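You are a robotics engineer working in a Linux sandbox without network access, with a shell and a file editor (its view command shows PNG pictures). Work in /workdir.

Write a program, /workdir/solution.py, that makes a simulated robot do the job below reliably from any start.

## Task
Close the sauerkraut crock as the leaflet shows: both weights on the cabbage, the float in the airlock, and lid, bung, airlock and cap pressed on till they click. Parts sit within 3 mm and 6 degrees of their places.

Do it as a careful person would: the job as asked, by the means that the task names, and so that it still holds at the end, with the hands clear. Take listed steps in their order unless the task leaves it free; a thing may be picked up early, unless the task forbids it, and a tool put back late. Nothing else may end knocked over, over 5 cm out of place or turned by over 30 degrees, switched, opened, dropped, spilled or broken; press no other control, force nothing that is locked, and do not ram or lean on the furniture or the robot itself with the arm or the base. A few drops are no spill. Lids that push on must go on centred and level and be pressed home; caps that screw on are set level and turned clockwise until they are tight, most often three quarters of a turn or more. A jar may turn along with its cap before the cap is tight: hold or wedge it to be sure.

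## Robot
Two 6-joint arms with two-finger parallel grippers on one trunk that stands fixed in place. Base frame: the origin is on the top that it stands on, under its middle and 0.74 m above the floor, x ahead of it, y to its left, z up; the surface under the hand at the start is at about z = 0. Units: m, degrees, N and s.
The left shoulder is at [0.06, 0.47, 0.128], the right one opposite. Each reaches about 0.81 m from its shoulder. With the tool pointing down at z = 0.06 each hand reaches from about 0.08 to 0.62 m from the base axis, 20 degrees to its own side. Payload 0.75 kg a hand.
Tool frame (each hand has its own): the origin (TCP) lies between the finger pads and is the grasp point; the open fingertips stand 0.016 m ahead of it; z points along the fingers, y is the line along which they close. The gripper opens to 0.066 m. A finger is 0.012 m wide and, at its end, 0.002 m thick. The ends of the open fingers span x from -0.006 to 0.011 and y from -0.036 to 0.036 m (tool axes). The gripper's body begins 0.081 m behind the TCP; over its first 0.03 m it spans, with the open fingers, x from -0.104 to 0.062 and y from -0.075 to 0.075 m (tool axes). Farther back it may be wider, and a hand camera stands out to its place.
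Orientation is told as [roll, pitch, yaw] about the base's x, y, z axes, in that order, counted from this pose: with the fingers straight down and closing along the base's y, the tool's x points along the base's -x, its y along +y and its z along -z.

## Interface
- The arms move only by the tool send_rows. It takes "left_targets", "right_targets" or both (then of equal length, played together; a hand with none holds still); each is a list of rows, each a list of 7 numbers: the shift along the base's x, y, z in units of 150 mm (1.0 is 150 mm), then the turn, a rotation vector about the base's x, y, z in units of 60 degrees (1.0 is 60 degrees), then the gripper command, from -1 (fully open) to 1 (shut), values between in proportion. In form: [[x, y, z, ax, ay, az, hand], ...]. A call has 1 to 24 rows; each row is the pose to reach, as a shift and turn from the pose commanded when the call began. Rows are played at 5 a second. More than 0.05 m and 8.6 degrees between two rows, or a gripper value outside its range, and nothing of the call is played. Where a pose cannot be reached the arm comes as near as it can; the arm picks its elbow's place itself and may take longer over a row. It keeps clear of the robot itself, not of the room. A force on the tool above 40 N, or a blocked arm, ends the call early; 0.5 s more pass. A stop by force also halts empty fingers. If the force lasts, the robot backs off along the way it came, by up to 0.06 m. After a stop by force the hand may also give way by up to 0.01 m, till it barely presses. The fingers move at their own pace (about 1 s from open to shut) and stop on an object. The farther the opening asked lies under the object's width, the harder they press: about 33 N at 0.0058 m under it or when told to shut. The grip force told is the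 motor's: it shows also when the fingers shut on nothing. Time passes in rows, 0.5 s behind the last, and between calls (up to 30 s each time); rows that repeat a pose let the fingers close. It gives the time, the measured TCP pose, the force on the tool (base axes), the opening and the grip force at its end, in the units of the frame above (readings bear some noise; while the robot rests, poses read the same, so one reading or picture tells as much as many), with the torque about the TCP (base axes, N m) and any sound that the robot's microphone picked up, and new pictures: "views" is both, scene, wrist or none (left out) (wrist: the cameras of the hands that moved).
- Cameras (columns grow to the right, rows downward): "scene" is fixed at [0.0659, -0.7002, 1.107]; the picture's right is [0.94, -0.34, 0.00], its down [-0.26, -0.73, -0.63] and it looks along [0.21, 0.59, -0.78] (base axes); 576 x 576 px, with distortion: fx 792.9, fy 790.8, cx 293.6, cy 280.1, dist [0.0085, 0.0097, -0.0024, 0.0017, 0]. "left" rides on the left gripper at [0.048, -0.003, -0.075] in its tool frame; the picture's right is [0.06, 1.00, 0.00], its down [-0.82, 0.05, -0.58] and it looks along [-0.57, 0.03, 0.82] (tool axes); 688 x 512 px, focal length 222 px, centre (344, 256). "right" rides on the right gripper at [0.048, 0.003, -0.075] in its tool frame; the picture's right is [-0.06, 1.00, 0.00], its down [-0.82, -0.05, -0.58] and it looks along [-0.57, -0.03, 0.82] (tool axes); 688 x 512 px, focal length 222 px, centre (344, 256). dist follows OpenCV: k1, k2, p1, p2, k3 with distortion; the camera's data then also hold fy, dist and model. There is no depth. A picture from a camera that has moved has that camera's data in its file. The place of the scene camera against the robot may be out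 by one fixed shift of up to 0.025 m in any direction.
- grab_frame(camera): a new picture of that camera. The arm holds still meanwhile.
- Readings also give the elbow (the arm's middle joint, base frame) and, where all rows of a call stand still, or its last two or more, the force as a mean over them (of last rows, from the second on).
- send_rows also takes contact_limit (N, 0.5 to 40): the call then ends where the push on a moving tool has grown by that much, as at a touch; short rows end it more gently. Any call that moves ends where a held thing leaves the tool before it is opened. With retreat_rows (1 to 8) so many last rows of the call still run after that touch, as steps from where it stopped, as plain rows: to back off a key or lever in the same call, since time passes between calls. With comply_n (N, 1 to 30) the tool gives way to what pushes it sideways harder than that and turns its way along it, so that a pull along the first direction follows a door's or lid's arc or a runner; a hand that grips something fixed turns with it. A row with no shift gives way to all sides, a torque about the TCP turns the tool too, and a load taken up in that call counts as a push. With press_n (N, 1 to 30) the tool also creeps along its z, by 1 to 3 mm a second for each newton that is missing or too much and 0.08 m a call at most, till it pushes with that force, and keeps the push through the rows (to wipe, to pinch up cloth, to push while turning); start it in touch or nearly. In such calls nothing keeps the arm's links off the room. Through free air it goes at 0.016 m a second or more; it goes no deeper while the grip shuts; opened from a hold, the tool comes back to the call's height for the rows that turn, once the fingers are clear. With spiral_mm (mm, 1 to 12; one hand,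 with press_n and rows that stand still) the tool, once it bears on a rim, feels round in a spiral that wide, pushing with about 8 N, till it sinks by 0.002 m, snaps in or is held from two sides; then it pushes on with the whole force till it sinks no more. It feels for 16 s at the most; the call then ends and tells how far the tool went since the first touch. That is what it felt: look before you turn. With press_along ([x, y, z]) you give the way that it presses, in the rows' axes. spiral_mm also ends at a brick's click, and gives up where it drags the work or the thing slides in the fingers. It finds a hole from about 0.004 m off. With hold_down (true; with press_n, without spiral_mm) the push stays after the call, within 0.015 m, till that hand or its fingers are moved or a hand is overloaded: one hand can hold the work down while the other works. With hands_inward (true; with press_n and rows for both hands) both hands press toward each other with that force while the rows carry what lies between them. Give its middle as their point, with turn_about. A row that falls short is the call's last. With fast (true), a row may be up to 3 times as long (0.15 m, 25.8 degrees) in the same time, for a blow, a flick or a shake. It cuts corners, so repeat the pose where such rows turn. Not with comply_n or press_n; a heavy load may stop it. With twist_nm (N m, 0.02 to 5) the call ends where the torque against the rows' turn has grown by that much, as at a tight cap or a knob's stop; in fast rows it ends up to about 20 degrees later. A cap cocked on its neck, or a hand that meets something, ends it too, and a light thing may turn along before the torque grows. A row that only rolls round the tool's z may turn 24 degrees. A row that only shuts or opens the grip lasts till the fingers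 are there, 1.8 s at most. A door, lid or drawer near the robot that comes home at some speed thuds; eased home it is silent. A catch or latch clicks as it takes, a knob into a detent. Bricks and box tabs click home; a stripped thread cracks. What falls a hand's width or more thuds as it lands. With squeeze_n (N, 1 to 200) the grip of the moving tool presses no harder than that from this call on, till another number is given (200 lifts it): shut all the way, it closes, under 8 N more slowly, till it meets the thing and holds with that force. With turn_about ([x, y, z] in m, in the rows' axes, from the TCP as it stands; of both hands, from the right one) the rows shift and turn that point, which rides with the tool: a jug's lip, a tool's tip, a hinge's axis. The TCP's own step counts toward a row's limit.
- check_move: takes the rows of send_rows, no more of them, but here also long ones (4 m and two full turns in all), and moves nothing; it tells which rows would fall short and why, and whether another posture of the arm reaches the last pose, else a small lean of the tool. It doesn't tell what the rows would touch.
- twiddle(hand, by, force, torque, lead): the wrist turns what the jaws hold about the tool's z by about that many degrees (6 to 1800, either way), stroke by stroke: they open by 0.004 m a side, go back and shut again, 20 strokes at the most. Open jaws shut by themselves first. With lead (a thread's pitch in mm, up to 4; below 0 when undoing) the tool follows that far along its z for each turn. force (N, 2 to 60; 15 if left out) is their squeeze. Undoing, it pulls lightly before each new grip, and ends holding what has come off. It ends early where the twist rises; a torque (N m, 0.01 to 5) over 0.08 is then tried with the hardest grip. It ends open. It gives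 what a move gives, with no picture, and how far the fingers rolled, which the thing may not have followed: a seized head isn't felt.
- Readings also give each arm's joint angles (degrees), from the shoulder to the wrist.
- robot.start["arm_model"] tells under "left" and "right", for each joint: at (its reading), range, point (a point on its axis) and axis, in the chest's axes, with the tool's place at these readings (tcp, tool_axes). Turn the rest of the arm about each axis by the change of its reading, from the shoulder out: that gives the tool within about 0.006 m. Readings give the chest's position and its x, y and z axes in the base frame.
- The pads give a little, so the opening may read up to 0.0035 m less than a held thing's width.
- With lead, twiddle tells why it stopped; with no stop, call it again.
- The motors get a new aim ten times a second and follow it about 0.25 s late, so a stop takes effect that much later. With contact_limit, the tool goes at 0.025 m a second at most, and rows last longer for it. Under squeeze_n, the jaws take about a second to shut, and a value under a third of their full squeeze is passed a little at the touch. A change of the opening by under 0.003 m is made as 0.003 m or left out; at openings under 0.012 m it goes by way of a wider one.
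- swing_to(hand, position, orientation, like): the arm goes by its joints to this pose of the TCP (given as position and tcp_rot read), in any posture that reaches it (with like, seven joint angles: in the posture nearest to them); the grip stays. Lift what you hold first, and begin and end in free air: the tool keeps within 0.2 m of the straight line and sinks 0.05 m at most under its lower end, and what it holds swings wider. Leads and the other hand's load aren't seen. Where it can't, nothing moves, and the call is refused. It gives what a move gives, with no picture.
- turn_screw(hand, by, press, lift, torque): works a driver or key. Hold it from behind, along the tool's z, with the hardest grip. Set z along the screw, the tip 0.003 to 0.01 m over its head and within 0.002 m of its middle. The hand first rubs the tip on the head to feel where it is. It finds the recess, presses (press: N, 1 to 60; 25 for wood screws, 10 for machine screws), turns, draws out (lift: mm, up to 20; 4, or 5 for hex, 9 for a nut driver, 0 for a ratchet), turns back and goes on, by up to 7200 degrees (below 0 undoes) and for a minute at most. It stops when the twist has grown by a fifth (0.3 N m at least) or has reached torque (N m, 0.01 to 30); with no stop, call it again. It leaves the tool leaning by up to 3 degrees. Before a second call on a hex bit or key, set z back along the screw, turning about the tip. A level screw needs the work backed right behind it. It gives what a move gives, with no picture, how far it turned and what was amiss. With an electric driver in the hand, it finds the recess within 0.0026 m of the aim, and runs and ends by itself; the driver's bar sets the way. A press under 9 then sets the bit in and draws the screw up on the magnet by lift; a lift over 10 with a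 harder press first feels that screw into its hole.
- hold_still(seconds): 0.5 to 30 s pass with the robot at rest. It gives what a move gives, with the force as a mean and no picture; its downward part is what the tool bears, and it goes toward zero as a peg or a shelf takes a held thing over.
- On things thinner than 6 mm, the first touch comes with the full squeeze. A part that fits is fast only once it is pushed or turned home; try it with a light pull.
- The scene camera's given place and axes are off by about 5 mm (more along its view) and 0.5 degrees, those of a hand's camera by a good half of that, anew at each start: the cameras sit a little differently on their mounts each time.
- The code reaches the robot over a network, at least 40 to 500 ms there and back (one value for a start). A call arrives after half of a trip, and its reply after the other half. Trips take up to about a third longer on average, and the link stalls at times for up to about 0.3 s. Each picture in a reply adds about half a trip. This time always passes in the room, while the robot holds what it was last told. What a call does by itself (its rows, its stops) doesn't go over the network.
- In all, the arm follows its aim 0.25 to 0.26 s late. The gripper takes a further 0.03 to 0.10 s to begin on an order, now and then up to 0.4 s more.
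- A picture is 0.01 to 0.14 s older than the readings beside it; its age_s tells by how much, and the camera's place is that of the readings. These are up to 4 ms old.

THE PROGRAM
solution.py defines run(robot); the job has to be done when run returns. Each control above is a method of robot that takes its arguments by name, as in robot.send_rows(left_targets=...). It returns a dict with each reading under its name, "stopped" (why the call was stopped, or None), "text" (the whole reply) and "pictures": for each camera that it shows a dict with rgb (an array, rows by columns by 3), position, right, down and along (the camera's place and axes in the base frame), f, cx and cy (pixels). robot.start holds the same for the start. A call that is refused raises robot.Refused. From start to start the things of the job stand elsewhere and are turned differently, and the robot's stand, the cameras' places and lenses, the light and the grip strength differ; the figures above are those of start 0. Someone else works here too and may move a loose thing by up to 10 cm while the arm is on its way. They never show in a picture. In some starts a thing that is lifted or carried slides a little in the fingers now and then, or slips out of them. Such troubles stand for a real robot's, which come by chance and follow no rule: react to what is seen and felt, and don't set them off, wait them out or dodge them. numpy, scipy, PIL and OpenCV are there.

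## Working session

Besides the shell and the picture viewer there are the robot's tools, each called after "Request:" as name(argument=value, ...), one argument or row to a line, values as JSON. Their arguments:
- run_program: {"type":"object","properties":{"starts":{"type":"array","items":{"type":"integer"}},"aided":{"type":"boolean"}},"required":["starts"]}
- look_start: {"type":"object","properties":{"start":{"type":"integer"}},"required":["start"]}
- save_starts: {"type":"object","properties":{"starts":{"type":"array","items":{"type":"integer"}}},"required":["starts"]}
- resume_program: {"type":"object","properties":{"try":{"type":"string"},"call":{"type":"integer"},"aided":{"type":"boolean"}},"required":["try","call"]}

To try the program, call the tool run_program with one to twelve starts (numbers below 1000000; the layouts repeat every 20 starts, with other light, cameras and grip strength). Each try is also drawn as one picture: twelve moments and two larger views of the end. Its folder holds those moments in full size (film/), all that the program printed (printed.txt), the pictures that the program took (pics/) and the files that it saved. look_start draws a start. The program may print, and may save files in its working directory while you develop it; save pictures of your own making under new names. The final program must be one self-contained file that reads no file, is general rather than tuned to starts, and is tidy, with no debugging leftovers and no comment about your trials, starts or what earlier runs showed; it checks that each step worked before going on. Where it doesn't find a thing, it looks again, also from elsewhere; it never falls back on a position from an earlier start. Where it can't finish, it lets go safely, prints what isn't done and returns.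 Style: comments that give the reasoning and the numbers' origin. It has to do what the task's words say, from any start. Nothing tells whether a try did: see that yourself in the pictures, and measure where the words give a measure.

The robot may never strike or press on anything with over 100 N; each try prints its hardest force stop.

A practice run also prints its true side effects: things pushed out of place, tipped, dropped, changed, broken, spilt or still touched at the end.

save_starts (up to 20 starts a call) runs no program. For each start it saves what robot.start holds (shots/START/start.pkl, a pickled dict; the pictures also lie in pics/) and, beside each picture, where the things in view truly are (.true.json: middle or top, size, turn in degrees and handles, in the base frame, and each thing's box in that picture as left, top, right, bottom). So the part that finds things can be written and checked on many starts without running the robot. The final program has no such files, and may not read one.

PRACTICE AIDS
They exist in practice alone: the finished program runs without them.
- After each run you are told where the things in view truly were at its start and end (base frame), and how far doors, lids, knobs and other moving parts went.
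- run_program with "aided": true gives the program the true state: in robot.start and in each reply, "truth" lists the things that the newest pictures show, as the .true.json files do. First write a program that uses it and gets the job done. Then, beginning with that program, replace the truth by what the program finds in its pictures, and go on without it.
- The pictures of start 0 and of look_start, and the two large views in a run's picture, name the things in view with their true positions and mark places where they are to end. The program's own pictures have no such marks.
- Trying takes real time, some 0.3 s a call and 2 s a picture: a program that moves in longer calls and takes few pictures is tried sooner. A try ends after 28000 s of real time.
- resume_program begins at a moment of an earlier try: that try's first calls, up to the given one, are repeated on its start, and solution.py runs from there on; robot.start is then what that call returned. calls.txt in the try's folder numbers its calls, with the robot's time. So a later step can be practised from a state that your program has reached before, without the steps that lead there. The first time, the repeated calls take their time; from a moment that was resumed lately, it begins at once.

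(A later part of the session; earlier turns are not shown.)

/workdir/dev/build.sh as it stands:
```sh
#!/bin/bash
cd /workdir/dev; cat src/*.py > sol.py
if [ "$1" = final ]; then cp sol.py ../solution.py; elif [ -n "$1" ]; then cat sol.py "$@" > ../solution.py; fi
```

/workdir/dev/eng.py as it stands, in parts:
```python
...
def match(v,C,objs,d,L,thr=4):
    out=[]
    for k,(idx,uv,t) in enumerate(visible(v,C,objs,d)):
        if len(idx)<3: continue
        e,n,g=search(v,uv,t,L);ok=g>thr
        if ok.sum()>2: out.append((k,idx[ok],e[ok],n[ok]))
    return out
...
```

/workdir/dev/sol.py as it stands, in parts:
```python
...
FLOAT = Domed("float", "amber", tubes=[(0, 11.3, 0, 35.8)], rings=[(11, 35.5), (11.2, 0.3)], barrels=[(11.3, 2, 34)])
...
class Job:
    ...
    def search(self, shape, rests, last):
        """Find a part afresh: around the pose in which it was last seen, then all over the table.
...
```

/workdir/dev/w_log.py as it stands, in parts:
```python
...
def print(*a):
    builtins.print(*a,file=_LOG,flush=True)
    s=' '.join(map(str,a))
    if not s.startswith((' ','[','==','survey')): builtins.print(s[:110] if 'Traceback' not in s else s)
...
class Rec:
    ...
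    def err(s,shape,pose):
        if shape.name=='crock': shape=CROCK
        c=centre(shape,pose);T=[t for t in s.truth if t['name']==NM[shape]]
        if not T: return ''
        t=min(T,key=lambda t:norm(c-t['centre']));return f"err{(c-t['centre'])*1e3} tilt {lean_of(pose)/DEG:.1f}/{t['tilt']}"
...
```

```bash
cd /workdir/dev; cat w_unsure.py; cat > y24.py <<'E'
import glob,re,sys,collections,numpy as np
S=collections.defaultdict(list)
for f in sorted(sum([glob.glob(f'/workdir/runs/{p}*/detail.txt') for p in sys.argv[1:]],[])):
    stage=None;k=0
    for l in open(f):
        if l.startswith('== '): stage=' '.join(l.split()[1:3]);k=0
        m=re.match(r'\[(\d+)\] t\d+ look',l)
        if m:
            k+=1
            for seg in l.split('|')[1:]:
                w=seg.split();held=w[0]=='held';s=re.search(r'sup (\S+)',seg)[1]
                if not held: S[stage,w[0],'held' in l].append((0 if s=='None' else float(s),f.split('/')[3][:3]+':'+f.split('/')[3][9:]+f'[{m[1]}]'))
for k,v in sorted(S.items(),key=str):
    a=np.array([x[0] for x in v]);ok=sorted(x for x in v if x[0]>0)
    print(k,len(v),'none',(a==0).sum(),'pct',np.percentile(a[a>0],[0,2,10,50]).round(2) if ok else '',ok[:2])
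E
python y24.py 028 029 030 031 032 033 034 036 051 052 053 059 061
```

```text
_cal=World.calibrated
_N=Counter()
_lr=Job.look_round
def lr(self,arm):
    _N[arm.side]+=1;return _lr(self,arm)
Job.look_round=lr
World.calibrated=lambda s,side: _cal(s,side) and _N[side]>1
('aside airlock', 'airlock', False) 55 none 0 pct [0.71 0.75 0.84 0.95] [(0.71, '051:489[245]'), (0.75, '036:463[233]')]
('aside bung', 'bung', False) 1 none 0 pct [0.86 0.86 0.86 0.86] [(0.86, '034:452[249]')]
('aside cap', 'cap', False) 12 none 0 pct [0.96 0.96 0.97 0.98] [(0.96, '034:440[568]'), (0.97, '032:418[323]')]
('aside float', 'float', False) 1 none 1 pct  []
('aside weight', 'weight', False) 4 none 0 pct [0.8  0.81 0.83 0.93] [(0.8, '036:474[150]'), (0.89, '030:396[78]')]
('centre', 'crock', False) 1 none 0 pct [0.95 0.95 0.95 0.95] [(0.95, '059:620[303]')]
('centre', 'float', False) 2 none 0 pct [0.8  0.8  0.81 0.84] [(0.8, '059:620[303]'), (0.87, '059:620[323]')]
('insert airlock', 'crock', False) 130 none 0 pct [0.75 0.8  0.87 0.94] [(0.75, '036:477[254]'), (0.77, '031:394[223]')]
('insert airlock', 'crock', True) 265 none 2 pct [0.65 0.71 0.8  0.9 ] [(0.65, '029:372[278]'), (0.65, '031:402[213]')]
('insert bung', 'bung', False) 8 none 1 pct [0.93 0.93 0.93 0.96] [(0.93, '032:414[178]'), (0.93, '051:495[218]')]
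('insert bung', 'crock', False) 125 none 0 pct [0.78 0.85 0.88 0.93] [(0.78, '034:454[235]'), (0.83, '031:394[182]')]
('insert bung', 'crock', True) 270 none 0 pct [0.74 0.84 0.87 0.93] [(0.74, '034:454[219]'), (0.8, '033:439[182]')]
('insert cap', 'cap', False) 12 none 1 pct [0.83 0.84 0.87 0.96] [(0.83, '051:486[690]'), (0.87, '052:493[334]')]
('insert cap', 'crock', False) 121 none 0 pct [0.8  0.82 0.84 0.91] [(0.8, '051:492[411]'), (0.82, '028:370[306]')]
('insert cap', 'crock', True) 295 none 0 pct [0.73 0.75 0.85 0.92] [(0.73, '034:454[456]'), (0.73, '034:454[483]')]
('insert float', 'crock', True) 262 none 0 pct [0.78 0.85 0.89 0.93] [(0.78, '031:394[259]'), (0.8, '031:400[272]')]
('insert float', 'float', False) 122 none 2 pct [0.62 0.64 0.73 0.84] [(0.62, '032:417[281]'), (0.63, '032:412[284]')]
('insert lid', 'crock', False) 130 none 0 pct [0.88 0.89 0.91 0.95] [(0.88, '028:368[148]'), (0.88, '029:366[163]')]
('insert lid', 'crock', True) 134 none 0 pct [0.77 0.8  0.86 0.91] [(0.77, '032:408[125]'), (0.78, '036:463[134]')]
('insert lid', 'lid', False) 2 none 0 pct [0.9  0.9  0.9  0.92] [(0.9, '051:486[157]'), (0.95, '052:492[194]')]
('insert weight', 'crock', True) 557 none 4 pct [0.62 0.85 0.89 0.93] [(0.62, '031:402[93]'), (0.7, '053:482[102]')]
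('insert weight', 'weight', False) 273 none 0 pct [0.67 0.8  0.83 0.91] [(0.67, '052:497[143]'), (0.68, '028:369[68]')]
('inside', 'crock', False) 8 none 0 pct [0.92 0.92 0.92 0.94] [(0.92, '061:622[272]'), (0.92, '061:627[270]')]
('push bung', 'bung', False) 8 none 2 pct [0.85 0.86 0.9  0.96] [(0.85, '052:487[216]'), (0.94, '052:486[229]')]
('push bung', 'crock', False) 14 none 0 pct [0.76 0.78 0.84 0.91] [(0.76, '051:486[321]'), (0.83, '051:486[304]')]
('push cap', 'cap', False) 12 none 1 pct [0.75 0.77 0.85 0.94] [(0.75, '034:454[766]'), (0.85, '034:454[591]')]
('push cap', 'crock', False) 17 none 0 pct [0.77 0.78 0.79 0.92] [(0.77, '034:454[766]'), (0.79, '034:454[740]')]
('push lid', 'crock', False) 3 none 2 pct [0.96 0.96 0.96 0.96] [(0.96, '052:492[213]')]
('push lid', 'lid', False) 3 none 0 pct [0.91 0.91 0.91 0.93] [(0.91, '052:492[197]'), (0.93, '051:486[160]')]
('take airlock', 'airlock', False) 406 none 5 pct [0.61 0.76 0.85 0.93] [(0.61, '053:609[218]'), (0.62, '053:609[216]')]
('take bung', 'bung', False) 278 none 4 pct [0.71 0.77 0.83 0.93] [(0.71, '034:452[227]'), (0.72, '034:454[203]')]
('take cap', 'cap', False) 299 none 1 pct [0.68 0.88 0.95 0.97] [(0.68, '034:454[378]'), (0.78, '034:454[794]')]
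('take float', 'float', False) 281 none 3 pct [0.62 0.73 0.79 0.89] [(0.62, '030:380[249]'), (0.62, '031:400[252]')]
('take lid', 'lid', False) 301 none 19 pct [0.82 0.86 0.91 0.96] [(0.82, '036:463[122]'), (0.84, '052:487[120]')]
('take weight', 'weight', False) 635 none 34 pct [0.6  0.78 0.89 0.96] [(0.6, '034:449[171]'), (0.62, '034:449[126]')]
```

```bash
cd /workdir/dev; cat > w_blind.py <<'E'

# ---- practice only: now and then a wanted part is not recognised although it is there
_rngl=np.random.default_rng(int(time.time()*1e3)%2**31);BLIND=Counter()
_look4=Job.look
def look4(self,arm,*wanted):
    caller=sys._getframe(1).f_code.co_name
    for p in wanted:
        key=caller,len(self.fitted),p.shape.name,bool(arm.load)
        if not BLIND[key] and _rngl.random()<(.04 if caller=='take' else .14 if arm.load else .4):
            BLIND[key]=1;print('BLIND',*key);_t=self.world.track
            self.world.track=lambda v,q,*a: None if q is p else _t(v,q,*a)
            try: return _look4(self,arm,*wanted)
            finally: del self.world.track
    return _look4(self,arm,*wanted)
Job.look=look4
_inside=Job.find_inside
def inside(self,step):
    print('== inside');r=_inside(self,step);print('inside',bool(r),r and self.robot.err(FLOAT,r.pose));return r
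Job.find_inside=inside
_pr=print
def print(*a):
    if str(a[0]).startswith('Setback') and "isn't where it was" in str(a[0]): return _pr(' ',*a)
    _pr(*a)
E
./build.sh w_log.py w_blind.py
```

```text
(no output)
```

Request:
run_program(
  starts=[629,630,631,632,633,634,635,636,657,638,639,640],
  aided=true,
)

```text
start 629: the program ran to its end; ended at 905 s after 489 calls; force stops 0; side effects: none; picture: runs/062_start629/film.png
truly, at the start (base frame, m): sauerkraut crock middle [0.342, 0.058, 0.068], turned -137.0 degrees; crock weight middle [0.422, 0.485, 0.016], turned 19.0 degrees; crock weight middle [0.433, 0.272, 0.016], turned 138.0 degrees; airlock float middle [0.243, 0.302, 0.018], turned 48.0 degrees; crock lid middle [0.205, -0.252, 0.018], turned -166.0 degrees; rubber bung middle [0.3, 0.303, 0.013], turned 153.0 degrees; airlock cup middle [0.544, -0.005, 0.019], turned 177.0 degrees; airlock cap middle [0.478, -0.235, 0.008], turned -173.0 degrees
truly, at the end (base frame, m): sauerkraut crock middle [0.342, 0.058, 0.068], turned -137.0 degrees; airlock float middle [0.342, 0.059, 0.207], turned 49.0 degrees; crock lid middle [0.342, 0.058, 0.145], turned 1.0 degrees; rubber bung middle [0.342, 0.058, 0.162], turned 53.0 degrees; airlock cup middle [0.342, 0.058, 0.192], turned -165.0 degrees; airlock cap middle [0.342, 0.058, 0.226], turned 127.0 degrees; canning jar middle [0.7, -0.52, 0.083], turned -77.0 degrees
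BLIND insert 0 weight False
BLIND insert 1 crock True
BLIND insert 1 weight False
BLIND insert 3 crock False
BLIND insert 3 crock True
aside airlock
BLIND set_aside 4 airlock False
BLIND insert 5 crock False
BLIND insert 5 crock True
BLIND insert 5 float False
inside True err[-1.3 -1.1  0.3] tilt 0.2/0
BLIND insert 7 crock False
The crock is closed.
END MB 275 cpu 59 t 904.7 calls 490

start 630: the program ran to its end; ended at 1133 s after 600 calls; force stops 0; side effects: none; picture: runs/062_start630/film.png
truly, at the start (base frame, m): sauerkraut crock middle [0.266, 0.075, 0.068], turned 145.0 degrees; crock weight middle [0.175, 0.305, 0.016], turned -144.0 degrees; crock weight middle [0.398, 0.267, 0.016], turned 142.0 degrees; airlock float middle [0.459, 0.384, 0.018], turned -153.0 degrees; crock lid middle [0.223, -0.205, 0.018], turned -164.0 degrees; rubber bung middle [0.395, 0.412, 0.013], turned 153.0 degrees; airlock cup middle [0.504, 0.038, 0.019], turned 60.0 degrees; airlock cap middle [0.474, -0.21, 0.008], turned 110.0 degrees; leaflet middle [0.615, 0.376, 0.133], turned -91.0 degrees; mason jar middle [0.65, -0.29, 0.063], turned -99.0 degrees
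truly, at the end (base frame, m): sauerkraut crock middle [0.266, 0.075, 0.068], turned 145.0 degrees; airlock float middle [0.266, 0.075, 0.207], turned -70.0 degrees; crock lid middle [0.266, 0.075, 0.145], turned -154.0 degrees; rubber bung middle [0.266, 0.075, 0.162], turned 34.0 degrees; airlock cup middle [0.266, 0.075, 0.192], turned -165.0 degrees; airlock cap middle [0.266, 0.075, 0.226], turned 170.0 degrees; leaflet middle [0.615, 0.376, 0.133], turned -91.0 degrees; canning jar middle [0.65, -0.52, 0.083], turned -77.0 degrees; mason jar middle [0.662, -0.4, 0.063], turned -88.0 degrees; mason jar middle [0.65, -0.29, 0.063], turned -99.0 degrees
BLIND insert 0 crock True
BLIND insert 0 weight False
BLIND insert 1 weight False
Setback: the weight doesn't go all the way in
Setback: the weight doesn't go all the way in
aside weight
BLIND set_aside 1 weight False
BLIND take 1 weight False
BLIND insert 1 crock True
BLIND insert 3 crock False
BLIND insert 3 crock True
BLIND insert 4 crock False
BLIND insert 4 crock True
BLIND insert 5 crock False
BLIND insert 5 crock True
The crock is closed.
END MB 322 cpu 65 t 1132.9 calls 601

start 631: the program ran to its end; ended at 652 s after 393 calls; force stops 0; side effects: none; picture: runs/062_start631/film.png
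truly, at the start (base frame, m): sauerkraut crock middle [0.31, -0.018, 0.068], turned -110.0 degrees; crock weight middle [0.267, 0.32, 0.016], turned -46.0 degrees; crock weight middle [0.397, 0.183, 0.016], turned 85.0 degrees; airlock float middle [0.546, 0.096, 0.018], turned 75.0 degrees; crock lid middle [0.286, -0.238, 0.018], turned -178.0 degrees; rubber bung middle [0.402, 0.483, 0.013], turned 152.0 degrees; airlock cup middle [0.681, -0.159, 0.019], turned 68.0 degrees; airlock cap middle [0.424, -0.185, 0.008], turned 15.0 degrees; leaflet middle [0.684, 0.322, 0.133], turned -89.0 degrees
truly, at the end (base frame, m): sauerkraut crock middle [0.31, -0.018, 0.068], turned -110.0 degrees; airlock float middle [0.31, -0.019, 0.207], turned 75.0 degrees; crock lid middle [0.31, -0.018, 0.145], turned -115.0 degrees; rubber bung middle [0.31, -0.018, 0.162], turned 83.0 degrees; airlock cup middle [0.31, -0.018, 0.192], turned -165.0 degrees; airlock cap middle [0.31, -0.018, 0.226], turned -3.0 degrees; leaflet middle [0.684, 0.322, 0.133], turned -89.0 degrees; canning jar middle [0.7, -0.52, 0.083], turned -77.0 degrees
Setback: the right arm was stopped: stopped in row 8 (right hand): the held thing left the tool; the commanded
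BLIND insert 4 crock False
aside airlock
BLIND insert 6 crock True
BLIND insert 7 crock False
The crock is closed.
END MB 252 cpu 49 t 652.0 calls 394

start 632: the program ran to its end; ended at 685 s after 379 calls; force stops 0; side effects: none; picture: runs/062_start632/film.png
truly, at the start (base frame, m): sauerkraut crock middle [0.292, -0.023, 0.068], turned -146.0 degrees; crock weight middle [0.33, 0.489, 0.016], turned 134.0 degrees; crock weight middle [0.334, 0.156, 0.016], turned 1.0 degrees; airlock float middle [0.277, 0.24, 0.018], turned 54.0 degrees; crock lid middle [0.359, -0.287, 0.018], turned -162.0 degrees; rubber bung middle [0.168, 0.226, 0.013], turned -88.0 degrees; airlock cup middle [0.604, -0.077, 0.019], turned 32.0 degrees; airlock cap middle [0.54, -0.238, 0.008], turned -66.0 degrees; leaflet middle [0.602, 0.244, 0.133], turned -100.0 degrees; mason jar middle [0.65, -0.29, 0.063], turned -99.0 degrees
truly, at the end (base frame, m): sauerkraut crock middle [0.292, -0.023, 0.068], turned -146.0 degrees; airlock float middle [0.292, -0.023, 0.207], turned -136.0 degrees; crock lid middle [0.292, -0.023, 0.145], turned -141.0 degrees; rubber bung middle [0.292, -0.023, 0.162], turned 73.0 degrees; airlock cup middle [0.292, -0.023, 0.192], turned -110.0 degrees; airlock cap middle [0.292, -0.023, 0.226], turned 3.0 degrees; canning jar middle [0.65, -0.52, 0.083], turned -77.0 degrees; leaflet middle [0.602, 0.244, 0.133], turned -100.0 degrees; mason jar middle [0.662, -0.4, 0.063], turned -88.0 degrees; mason jar middle [0.65, -0.29, 0.063], turned -99.0 degrees
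BLIND insert 0 weight False
BLIND insert 1 weight False
BLIND insert 3 crock False
BLIND insert 3 crock True
BLIND insert 4 crock False
The crock is closed.
END MB 247 cpu 43 t 684.9 calls 380

start 633: the program ran to its end; ended at 746 s after 387 calls; force stops 0; side effects: none; picture: runs/062_start633/film.png
truly, at the start (base frame, m): sauerkraut crock middle [0.22, -0.06, 0.068], turned -90.0 degrees; crock weight middle [0.081, 0.132, 0.016], turned -70.0 degrees; crock weight middle [0.258, 0.114, 0.016], turned -30.0 degrees; airlock float middle [0.065, 0.306, 0.018], turned -50.0 degrees; crock lid middle [0.298, -0.463, 0.018], turned -44.0 degrees; rubber bung middle [0.211, 0.254, 0.013], turned 100.0 degrees; airlock cup middle [0.095, -0.118, 0.019], turned 83.0 degrees; airlock cap middle [0.372, -0.035, 0.008], turned -136.0 degrees; leaflet middle [0.531, 0.193, 0.133], turned -88.0 degrees; mason jar middle [0.55, -0.39, 0.063], turned -99.0 degrees; mason jar middle [0.562, -0.5, 0.063], turned -88.0 degrees; canning jar middle [0.55, -0.62, 0.083], turned -77.0 degrees
truly, at the end (base frame, m): sauerkraut crock middle [0.22, -0.06, 0.068], turned -90.0 degrees; crock lid middle [0.22, -0.06, 0.145], turned 17.0 degrees; rubber bung middle [0.22, -0.06, 0.162], turned -69.0 degrees; airlock cup middle [0.22, -0.06, 0.192], turned -130.0 degrees; airlock cap middle [0.22, -0.06, 0.226], turned -156.0 degrees; mason jar middle [0.55, -0.39, 0.063], turned -99.0 degrees; mason jar middle [0.562, -0.5, 0.063], turned -88.0 degrees; canning jar middle [0.55, -0.62, 0.083], turned -77.0 degrees; leaflet middle [0.531, 0.193, 0.133], turned -88.0 degrees
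BLIND take 1 weight False
BLIND insert 1 weight False
BLIND insert 4 crock False
BLIND insert 5 crock False
BLIND insert 5 float False
inside True err[2.  0.1 0. ] tilt 0.0/0
BLIND insert 6 crock True
The crock is closed.
END MB 257 cpu 42 t 746.3 calls 388

start 634: the program ran to its end; ended at 728 s after 419 calls; force stops 0; side effects: none; picture: runs/062_start634/film.png
truly, at the start (base frame, m): sauerkraut crock middle [0.182, -0.097, 0.068], turned -19.0 degrees; crock weight middle [0.366, -0.053, 0.016], turned 20.0 degrees; crock weight middle [0.396, 0.081, 0.016], turned -100.0 degrees; airlock float middle [0.092, 0.229, 0.018], turned 139.0 degrees; crock lid middle [0.293, -0.337, 0.018], turned 53.0 degrees; rubber bung middle [0.243, 0.126, 0.013], turned 48.0 degrees; airlock cup middle [0.517, -0.256, 0.019], turned -90.0 degrees; airlock cap middle [0.513, -0.126, 0.008], turned -64.0 degrees
truly, at the end (base frame, m): sauerkraut crock middle [0.182, -0.097, 0.068], turned -19.0 degrees; crock lid middle [0.182, -0.097, 0.145], turned 102.0 degrees; rubber bung middle [0.182, -0.097, 0.162], turned 27.0 degrees; airlock cup middle [0.182, -0.097, 0.192], turned -121.0 degrees; airlock cap middle [0.182, -0.097, 0.226], turned -112.0 degrees; mason jar middle [0.6, -0.39, 0.063], turned -99.0 degrees; mason jar middle [0.612, -0.5, 0.063], turned -88.0 degrees; canning jar middle [0.6, -0.62, 0.083], turned -77.0 degrees; leaflet middle [0.57, 0.139, 0.133], turned -89.0 degrees
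BLIND insert 3 crock False
BLIND insert 4 crock False
BLIND insert 4 crock True
BLIND insert 5 crock False
BLIND insert 5 float False
inside True err[-3.7  2.3 -0. ] tilt 0.1/0
BLIND take 6 cap False
BLIND insert 6 crock True
BLIND insert 7 crock False
The crock is closed.
END MB 268 cpu 45 t 728.2 calls 420

start 635: the program ran to its end; ended at 927 s after 421 calls; force stops 0; side effects: none; picture: runs/062_start635/film.png
truly, at the start (base frame, m): sauerkraut crock middle [0.32, 0.044, 0.068], turned -84.0 degrees; crock weight middle [0.321, 0.39, 0.016], turned -3.0 degrees; crock weight middle [0.372, 0.215, 0.016], turned -60.0 degrees; airlock float middle [0.496, 0.128, 0.018], turned -54.0 degrees; crock lid middle [0.192, -0.219, 0.018], turned 115.0 degrees; rubber bung middle [0.466, 0.339, 0.013], turned -65.0 degrees; airlock cup middle [0.182, 0.065, 0.019], turned -112.0 degrees; airlock cap middle [0.498, -0.186, 0.008], turned 134.0 degrees; leaflet middle [0.633, 0.208, 0.133], turned -88.0 degrees; mason jar middle [0.65, -0.29, 0.063], turned -99.0 degrees
truly, at the end (base frame, m): sauerkraut crock middle [0.32, 0.044, 0.068], turned -84.0 degrees; airlock float middle [0.32, 0.043, 0.207], turned -63.0 degrees; crock lid middle [0.32, 0.044, 0.145], turned 94.0 degrees; rubber bung middle [0.32, 0.044, 0.162], turned -95.0 degrees; airlock cup middle [0.32, 0.044, 0.192], turned 122.0 degrees; airlock cap middle [0.32, 0.044, 0.226], turned 135.0 degrees; canning jar middle [0.65, -0.52, 0.083], turned -77.0 degrees; mason jar middle [0.662, -0.4, 0.063], turned -88.0 degrees; mason jar middle [0.65, -0.29, 0.063], turned -99.0 degrees; leaflet middle [0.633, 0.208, 0.133], turned -88.0 degrees
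BLIND insert 1 weight False
aside airlock
BLIND set_aside 4 airlock False
BLIND take 4 airlock False
BLIND insert 5 crock False
BLIND insert 5 float False
BLIND find_inside 5 crock False
inside True err[-1.7  0.2  0.2] tilt 0.3/0
BLIND insert 7 crock False
The crock is closed.
END MB 258 cpu 52 t 927.1 calls 422

start 636: the program ran to its end; ended at 732 s after 295 calls; force stops 0; side effects: none; picture: runs/062_start636/film.png
truly, at the start (base frame, m): sauerkraut crock middle [0.308, -0.076, 0.068], turned 48.0 degrees; crock weight middle [0.326, 0.115, 0.016], turned 81.0 degrees; crock weight middle [0.284, 0.344, 0.016], turned 135.0 degrees; airlock float middle [0.219, 0.12, 0.018], turned 76.0 degrees; crock lid middle [0.182, -0.307, 0.018], turned -76.0 degrees; rubber bung middle [0.489, 0.121, 0.013], turned -71.0 degrees; airlock cup middle [0.586, -0.195, 0.019], turned -137.0 degrees; airlock cap middle [0.421, -0.282, 0.008], turned -17.0 degrees; leaflet middle [0.677, 0.177, 0.133], turned -89.0 degrees
truly, at the end (base frame, m): sauerkraut crock middle [0.308, -0.076, 0.068], turned 48.0 degrees; crock weight middle [0.335, -0.066, 0.114], turned -70.0 degrees; crock weight middle [0.278, -0.088, 0.114], turned 111.0 degrees; airlock float middle [0.219, 0.12, 0.018], turned 76.0 degrees; crock lid middle [0.182, -0.307, 0.018], turned -76.0 degrees; rubber bung middle [0.489, 0.121, 0.013], turned -71.0 degrees; airlock cup middle [0.586, -0.195, 0.019], turned -137.0 degrees; airlock cap middle [0.421, -0.282, 0.008], turned -17.0 degrees; mason jar middle [0.7, -0.39, 0.063], turned -99.0 degrees
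Setback: the weight doesn't go all the way in
Setback: the left arm was stopped: stopped in row 7 (left hand): the held thing left the tool; the commanded p
Not done: the weight isn't in its place; the lid isn't in its place; the bung isn't in its place; the airlock 
END MB 303 cpu 61 t 731.8 calls 296

start 657: the program ran to its end; ended at 772 s after 405 calls; force stops 0; side effects: none; picture: runs/062_start657/film.png
truly, at the start (base frame, m): sauerkraut crock middle [0.478, -0.013, 0.068], turned -19.0 degrees; crock weight middle [0.178, 0.296, 0.016], turned -121.0 degrees; crock weight middle [0.225, 0.461, 0.016], turned 108.0 degrees; airlock float middle [0.277, 0.185, 0.018], turned 140.0 degrees; crock lid middle [0.206, -0.224, 0.018], turned -100.0 degrees; rubber bung middle [0.325, 0.363, 0.013], turned 177.0 degrees; airlock cup middle [0.245, -0.034, 0.019], turned 130.0 degrees; airlock cap middle [0.456, -0.19, 0.008], turned -120.0 degrees; leaflet middle [0.528, 0.406, 0.133], turned -85.0 degrees; mason jar middle [0.6, -0.29, 0.063], turned -99.0 degrees
truly, at the end (base frame, m): sauerkraut crock middle [0.478, -0.013, 0.068], turned -19.0 degrees; crock lid middle [0.478, -0.013, 0.145], turned 105.0 degrees; rubber bung middle [0.478, -0.013, 0.162], turned 27.0 degrees; airlock cup middle [0.478, -0.013, 0.192], turned -132.0 degrees; airlock cap middle [0.478, -0.013, 0.226], turned 150.0 degrees; leaflet middle [0.528, 0.406, 0.133], turned -85.0 degrees; canning jar middle [0.6, -0.52, 0.083], turned -77.0 degrees; mason jar middle [0.612, -0.4, 0.063], turned -88.0 degrees; mason jar middle [0.6, -0.29, 0.063], turned -99.0 degrees
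BLIND insert 2 crock True
BLIND take 3 bung False
BLIND insert 6 crock True
The crock is closed.
END MB 247 cpu 42 t 772.0 calls 406

start 638: the program ran to its end; ended at 940 s after 468 calls; force stops 0; side effects: none; picture: runs/062_start638/film.png
truly, at the start (base frame, m): sauerkraut crock middle [0.414, 0.117, 0.068], turned -14.0 degrees; crock weight middle [0.188, 0.153, 0.016], turned 126.0 degrees; crock weight middle [0.375, 0.315, 0.016], turned 37.0 degrees; airlock float middle [0.511, 0.379, 0.018], turned -77.0 degrees; crock lid middle [0.362, -0.13, 0.018], turned 159.0 degrees; rubber bung middle [0.398, 0.465, 0.013], turned -126.0 degrees; airlock cup middle [0.588, 0.031, 0.019], turned 69.0 degrees; airlock cap middle [0.555, -0.124, 0.008], turned 139.0 degrees; leaflet middle [0.68, 0.353, 0.133], turned -85.0 degrees; mason jar middle [0.7, -0.24, 0.063], turned -99.0 degrees
truly, at the end (base frame, m): sauerkraut crock middle [0.414, 0.117, 0.068], turned -14.0 degrees; crock lid middle [0.414, 0.117, 0.145], turned 130.0 degrees; rubber bung middle [0.414, 0.117, 0.162], turned 133.0 degrees; airlock cup middle [0.414, 0.117, 0.192], turned -163.0 degrees; airlock cap middle [0.414, 0.117, 0.226], turned 99.0 degrees; leaflet middle [0.68, 0.353, 0.133], turned -85.0 degrees; canning jar middle [0.7, -0.47, 0.083], turned -77.0 degrees
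BLIND insert 0 crock True
BLIND insert 0 weight False
BLIND insert 1 crock True
BLIND insert 1 weight False
aside airlock
BLIND set_aside 4 airlock False
BLIND insert 4 crock True
BLIND insert 5 crock False
aside cap
BLIND take 6 cap False
The crock is closed.
END MB 279 cpu 63 t 940.2 calls 469

start 639: the program ran to its end; ended at 759 s after 427 calls; force stops 0; side effects: none; picture: runs/062_start639/film.png
truly, at the start (base frame, m): sauerkraut crock middle [0.359, -0.086, 0.068], turned 178.0 degrees; crock weight middle [0.307, 0.186, 0.016], turned 15.0 degrees; crock weight middle [0.318, 0.377, 0.016], turned 97.0 degrees; airlock float middle [0.475, 0.044, 0.018], turned 157.0 degrees; crock lid middle [0.332, -0.366, 0.018], turned 175.0 degrees; rubber bung middle [0.512, 0.288, 0.013], turned 81.0 degrees; airlock cup middle [0.613, -0.219, 0.019], turned 136.0 degrees; airlock cap middle [0.546, -0.35, 0.008], turned -137.0 degrees
truly, at the end (base frame, m): sauerkraut crock middle [0.359, -0.085, 0.068], turned 178.0 degrees; airlock float middle [0.359, -0.085, 0.207], turned -144.0 degrees; crock lid middle [0.359, -0.085, 0.145], turned -154.0 degrees; rubber bung middle [0.359, -0.085, 0.162], turned 128.0 degrees; airlock cup middle [0.359, -0.085, 0.192], turned -121.0 degrees; airlock cap middle [0.359, -0.085, 0.226], turned -148.0 degrees
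BLIND take 1 weight False
BLIND insert 3 crock False
BLIND insert 3 crock True
aside airlock
BLIND set_aside 4 airlock False
BLIND insert 5 float False
inside True err[ 2.3 -0.6 -0.1] tilt 0.2/0
The crock is closed.
END MB 245 cpu 48 t 759.2 calls 428

start 640: the program ran to its end; ended at 721 s after 372 calls; force stops 0; side effects: none; picture: runs/062_start640/film.png
truly, at the start (base frame, m): sauerkraut crock middle [0.341, 0.085, 0.068], turned 61.0 degrees; crock weight middle [0.341, 0.34, 0.016], turned 21.0 degrees; crock weight middle [0.481, 0.448, 0.016], turned -11.0 degrees; airlock float middle [0.205, 0.469, 0.018], turned -35.0 degrees; crock lid middle [0.29, -0.219, 0.018], turned 116.0 degrees; rubber bung middle [0.361, 0.486, 0.013], turned -116.0 degrees; airlock cup middle [0.5, 0.171, 0.019], turned 73.0 degrees; airlock cap middle [0.568, -0.052, 0.008], turned -35.0 degrees; mason jar middle [0.7, -0.24, 0.063], turned -99.0 degrees
truly, at the end (base frame, m): sauerkraut crock middle [0.34, 0.084, 0.068], turned 61.0 degrees; airlock float middle [0.341, 0.085, 0.207], turned 154.0 degrees; crock lid middle [0.34, 0.084, 0.145], turned -94.0 degrees; rubber bung middle [0.34, 0.084, 0.162], turned -127.0 degrees; airlock cup middle [0.34, 0.084, 0.192], turned 123.0 degrees; airlock cap middle [0.34, 0.084, 0.226], turned 35.0 degrees; canning jar middle [0.7, -0.47, 0.083], turned -77.0 degrees
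BLIND insert 0 weight False
BLIND insert 1 weight False
BLIND insert 3 crock False
BLIND insert 5 crock False
BLIND insert 7 crock False
The crock is closed.
END MB 243 cpu 39 t 720.9 calls 373
```

```bash
cd /workdir/runs/062_start636; cut -c1-330 detail.txt | sed -n 1,90p
```

```text
survey cpu 16 93.5
   crock [311. -77.  68.] 13 err[ 2.8 -0.9 -0. ] tilt 0.2/0
   lid [ 184. -307.   19.] 10 err[ 2.  -0.2  0.8] tilt 0.3/0
   weight [334. 113.   7.] 11 err[ 2.4 -1.  -0.9] tilt 0.0/0
   weight [291. 348.   7.] 12 err[ 3.   0.6 -0.9] tilt 0.2/0
   cap [ 423. -282.    8.] 9 err[ 1.7 -0.4 -0.3] tilt 0.0/0
   bung [492. 121.  13.] 8 err[ 3.4 -0.5 -0.3] tilt 0.0/0
   float [222. 119.  18.] 9 err[ 3.1 -0.5 -0.1] tilt 0.2/0
   airlock [ 588. -195.   18.] 7 err[ 2.3 -0.5 -1.1] tilt 90.0/90
   left dq [0.07, 0.39, -0.22, -0.9, -1.16, -0.73] sd [0.15, 0.07, 0.1, 0.03, 0.09, 0.4] mount [ 0.3  0.9 -0.1]mm [ 0.2 -0.1 -0. ]deg base [-0.5  0.8  2.4] 1.0
   right dq [-0.77, -0.04, 0.13, 1.84, -0.69, 1.5] sd [0.15, 0.08, 0.13, 0.03, 0.09, 0.4] mount [ 0.   1.  -0.9]mm [-0.1 -0.   0. ]deg base [ 0.3 -0.8  1.3] 1.0
== take weight left  2.0 lean 20 at [291. 348.   7.] to [311. -77.  98.]
[35] t118 look l gap 27.0 | weight err[ 2.9  0.6 -0.9] tilt 0.3/0 sup 0.94
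[37] t120 look l gap 27.0 | weight err[ 2.9  0.6 -0.8] tilt 0.3/0 sup 0.93
   lower 0.1 from [ 0.7  1.  29.4] via [ 0.6  0.4 21.1] [ 0.5  0.3 17.3] [0.4 0.3 8.6] [-0.  -0.5  1.4] [ 0.2 -0.3  0.1] ang [ 0.3  0.4 -0.1] F[ 0.3 -1.4  3.1]
[46] t134 look l gap 13.3 | held weight err[ 3.3  1.2 -1. ] tilt 1.6/0 sup 0.87 slid [ 0.1 -0.  -0.2]mm [ 0.   0.3 -0.1]deg
== insert weight at 98.5 q [-68.  40.  50.   1.  73.   3.] lean 19
[49] t145 look l gap 13.3 | crock err[ 2.8 -0.8 -0. ] tilt 0.2/0 sup 0.94 | held weight err[ 3.   1.  -0.5] tilt 0.2/2 sup 0.87 slid [ 0.1 -0.  -0.1]mm [ 0.   0.2 -0.1]deg
   lower -0.6 from [-9.6 13.6 26.8] via [ 2.4  4.9 21.1] [ 0.7  0.6 16.6] [-0.2 -0.1  6.3] [-0.7  0.   2.8] [-0.2  0.1 -0.6] ang [ 0.1 -0.3 -0.2] F[ 1.   0.1 -0.2]
[55] t153 look l gap 13.3 | crock err[ 2.9 -0.8 -0. ] tilt 0.2/0 sup 0.97 | held weight err[ 3.4  0.7 -1.2] tilt 0.3/2 sup 0.84 slid [ 0. -0.  0.]mm [-0.1  0.1 -0. ]deg
   lower -2.9 from [-0.2  0.1  3.7] via [-0.4 -0.6 -0.4] [-0.5 -0.6 -0.9] [-0.3  0.7 -3.3] [ 0.5 -0.5 -3. ] [-1.4 -0.2 -7.4] [ 1.4  0.5 -6.7] [-0.1  1.8 -7.4] [ 1.1 -1.  -2.9] ang [ 1.2 -1.9  0.2] F[-1.3  3.3 -2.1]
   lower 1.4 from [ 1.2 -1.  11.6] via [ 0.1 -2.6 11.2] [-0.1 -0.3  8.3] [-0.9  0.1  1.2] [0.8 1.  0.8] [0.9 1.  1.1] [1.  1.  1.4] ang [0.3 0.1 0.1] F[ 3.8 -8.6 -1.6]
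   lower 0.8 from [ 3.   1.7 26.4] via [-1.9 -0.9 21.3] [-0.8 -0.5 14.1] [-0.4 -1.3 12.7] [-0.4 -1.   4. ] [-0.1  0.7  2.1] [0.1 0.2 0.8] ang [ 0.4 -0.3  0. ] F[  5.  -13.2   1.3]
[79] t192 look l gap 65.9 | weight err[ 2.9  0.6 -0.3] tilt 0.1/0 sup 0.87
   sits weight True [ 0.1  0.3 -0.1]mm [ -0.1   0.  110.7]deg
== take weight left  2.5 lean 20 at [334. 113.   7.] to [311. -77.  99.]
[83] t206 look l gap 26.6 | weight err[ 2.5 -1.1 -1. ] tilt 0.1/0 sup 0.92
[85] t208 look l gap 26.6 | weight err[ 2.5 -1.1 -1. ] tilt 0.3/0 sup 0.87
   lower 0.0 from [-1.7  0.3 30.6] via [-0.8 -0.5 20.7] [-1.4 -0.2 11.7] [ 0.1 -0.2  3.4] [ 0.2 -0.3  2.6] [-0.2  0.   0. ] ang [ 0.3 -0.3 -0.1] F[ 1.1 -0.9  5.5]
[94] t222 look l gap 13.3 | held weight err[ 3.3 -0.8 -0.7] tilt 0.5/1 sup 0.88 slid [ 0.2 -0.1 -0.8]mm [ 0.  -0.6  0.3]deg
== insert weight at 98.5 q [-62.  40.  50.  -2.  72.   9.] lean 20
[98] t236 look l gap 13.3 | crock err[ 2.9 -0.8  0. ] tilt 0.3/0 sup 0.95 | held weight err[ 2.8 -0.1 -1.3] tilt 3.4/2 sup 0.84 slid [ 2.  -0.2 -7.3]mm [ 0.8 -2.7 -0.1]deg
   lower 0.9 from [-4.6 10.3 20.5] via [-1.6  3.8 13.7] [-0.7  0.8 10.4] [-0.2 -0.2  1.4] [-0.4 -0.   0.9] ang [-1.  -0.9 -0.1] F[-6.9 14.2 -7.5]
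[103] t243 look l gap 13.3 | crock err[ 2.9 -0.8  0. ] tilt 0.3/0 sup 0.94 | held weight err[ 2.2 -0.5 -1.3] tilt 1.3/1 sup 0.93 slid [ 0.1  0.  -0.1]mm [ 0.1 -0.   0. ]deg
   lower -1.0 from [-0.5 -0.1  5.1] via [-0.2 -0.5  1.6] [ 1.  -0.9 -0.2] [0.1 0.7 0.3] [ 0.6 -1.5 -3.1] [-1.3  1.8  1.4] [ 0.2 -1.7  0.9] [-0.4  1.8 -1.6] [ 0.6 -0.4 -1. ] ang [ 0.1 -0.6  0.1] F[ 3.3 -4.1  0.3]
   lower 0.2 from [ 0.7 -0.4 13.5] via [-0.5  1.6 13.8] [ 0.4 -0.5 12.9] [ 0.6 -0.7 10.5] [-1.2  0.7 -5. ] [-2.2  1.8 -4.8] [-0.7  0.5  0.2] ang [ 0.4 -0.3  0.2] F[ 2.  -2.2 -4.4]
   lower 4.8 from [-2.5 -0.1 25.2] via [ 1.1 -0.7 24.6] [ 1.1  0.  19.9] [ 0.2 -1.  14.9] [-0.2 -0.6 13. ] [1.1 0.2 5.7] [0.9 0.3 5.1] [ 0.9 -0.1  4.8] ang [-0.  -0.1 -0.2] F[-1.3  2.3 -1.9]
Setback: the weight doesn't go all the way in
  [126] send_rows: stopped in row 7 (left hand): the held thing left the tool; the commanded pose is now the measured one []
Setback: the left arm was stopped: stopped in row 7 (left hand): the held thing left the tool; the commanded pose is now the measured one
   glide miss [-7.3 14.4  4. ]mm [-1.4 -0.7 -0.2]deg F[ 3.5 -7.9  0.8]
   found [131..140] weight level [325. -70. 142.] err[-5.3 -2.1 36. ] tilt 0.1/0
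   sits weight False [-11.1  -1.8  36.1]mm [ -0.   -0.1 -69.9]deg
== take weight right  1.1 lean 10 at [325. -70. 142.] to [311. -77.  99.]
   relocate weight [8.4 4.3 1.8]mm [0.4 0.1 0.4]deg
[144] t337 look r gap 27.0 | weight err[ 5.8 -3.5 36.1] tilt 0.1/0 sup 0.86
[146] t340 look r gap 27.0 | weight err[ 6.1 -3.6 35.8] tilt 0.2/0 sup 0.93
   lower -1.2 from [-0.4  0.3 29.8] via [-0.3 -0.1 18.8] [-0.3 -0.2 10. ] [ 0.1 -0.3  9.5] [0.4 0.4 5. ] [0.4 0.1 2.9] [ 0.  -0.7 -1.2] ang [ 0.   0.1 -0.1] F[5.6 8.8 2.4]
  Setback: the weight isn't where it was
   found [158..166] weight level [328. -73. 142.] err[-2.  -5.1 36. ] tilt 0.1/0
   sits weight False [-7.5 -5.9 36. ]mm [  0.1  -0.1 -69.7]deg
== take weight right  3.1 lean 20 at [328. -73. 142.] to [311. -76.  99.]
   relocate weight [ 7.6  4.3 -1.3]mm [-0.1  0.   1.4]deg
[171] t404 look r gap 27.0 | weight err[ 5.3  0.1 36.2] tilt 0.0/0 sup 0.7
   relocate weight [ 0.4  2.2 -8.3]mm [ 0.3 -0.  -0.2]deg
[173] t406 look r gap 27.0 | weight err[ 7.   0.4 36.1] tilt 0.0/0 sup 0.62
   lower -0.8 from [-2.  -0.4 30. ] via [-1.1 -0.4 21.2] [-0.4 -1.6 12.2] [-0.6 -1.1  3. ] [ 0.6  0.7 -0.8] ang [0.1 0.6 0.1] F[2.9 1.8 2.3]
  Setback: the weight isn't where it was
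   found [183..192] weight level [327. -71. 142.] err[-3.1 -3.2 35.7] tilt 0.0/0
   sits weight False [-8.8 -4.2 35.7]mm [ -0.   -0.  -69.8]deg
== take weight right  4.3 lean 10 at [327. -71. 142.] to [311. -76.  99.]
   relocate weight [ 8.1  2.3 -4.5]mm [-0.6 -0.4 -1. ]deg
[196] t471 look r gap 26.6 | weight err[ 5.  -0.2 36.1] tilt 0.0/0 sup 0.7
[198] t474 look r gap 26.6 | weight err[ 5.3  0.  36. ] tilt 0.0/0 sup 0.69
   lower -2.2 from [-0.4 -1.  30.3] via [ 0.2 -0.7 28.5] [-0.2 -1.  16.1] [-0.4 -1.   7.1] [0.4 0.  5.5] [ 0.1 -0.2  2.4] [-0.1 -0.6 -2.2] ang [-0.1  0.3 -0.3] F[ 6.  10.1  2. ]
  Setback: the weight isn't where it was
   found [210..218] weight level [328. -71. 142.] err[-2.3 -2.9 35.7] tilt 0.1/0
   sits weight False [-7.8 -3.7 35.5]mm [ -0.1  -0.1 -69.8]deg
== take weight right  6.1 lean 30 at [328. -71. 142.] to [311. -76.  99.]
   relocate weight [ 8.4 -0.4 -6.2]mm [-1.2 -0.5 -1.2]deg
[222] t534 look r gap 26.6 | weight err[ 6.5 -7.  36. ] tilt 0.2/0 sup 0.86
[224] t537 look r gap 26.6 | weight err[ 6.5 -7.  36. ] tilt 0.2/0 sup None
  Setback: the weight isn't where it was
   found [228..252] weight level [327. -74. 142.] err[-3.5 -6.  35.6] tilt 0.2/0
   sits weight False [-8.9 -6.5 35.2]mm [  0.1  -0.1 -69.8]deg
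== take weight right  7.1 lean 20 at [327. -74. 142.] to [311. -76.  99.]
   relocate weight [ 7.7  7.  -3.2]mm [ 0.2 -0.1  0. ]deg
[256] t637 look r gap 26.6 | weight err[ 4.3  1.3 36.1] tilt 0.0/0 sup 0.72
[258] t640 look r gap 26.6 | weight err[ 4.7  1.5 35.9] tilt 0.1/0 sup 0.83
   lower -2.2 from [-1.2  0.7 30.1] via [-0.5  0.3 23.9] [ 0.7  0.2 14.7] [ 0.2 -1.1  4.9] [-0.8  0.2  4.5] [0.2 0.2 1.1] [-0.  -0.3 -2.2] ang [-0.   0.3  0.1] F[1.7 1.7 2.2]
  Setback: the weight isn't where it was
   found [270..279] weight level [328. -71. 142.] err[-2.5 -2.8 35.7] tilt 0.1/0
   sits weight False [-8.2 -3.5 35.3]mm [ -0.   -0.  -69.9]deg
== take weight left  8.7 lean 30 at [328. -71. 142.] to [311. -76.  99.]
   relocate weight [10.   1.2 -1. ]mm [ 0.5 -0.2  1.4]deg
[282] t703 look l gap 26.6 | weight err[ 2.7  5.9 36. ] tilt 0.1/0 sup 0.9
[284] t706 look l gap 26.6 | weight err[ 5.6  5.7 36.3] tilt 0.2/0 sup 0.68
   lower -0.6 from [-4.5 -1.1 28.6] via [-1.1 -0.3 22.8] [ 1.3  1.3 15.1] [1.  0.4 6.7] [-0.5 -0.4  1. ] [-0.5 -0.2 -0.6] ang [-0.   0.9 -0.2] F[-0.2 -2.2  3.9]
  Setback: the weight isn't where it was
Not done: the weight isn't in its place; the lid isn't in its place; the bung isn't in its place; the airlock isn't in its place; the float isn't in its place; the cap isn't in its place.
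```

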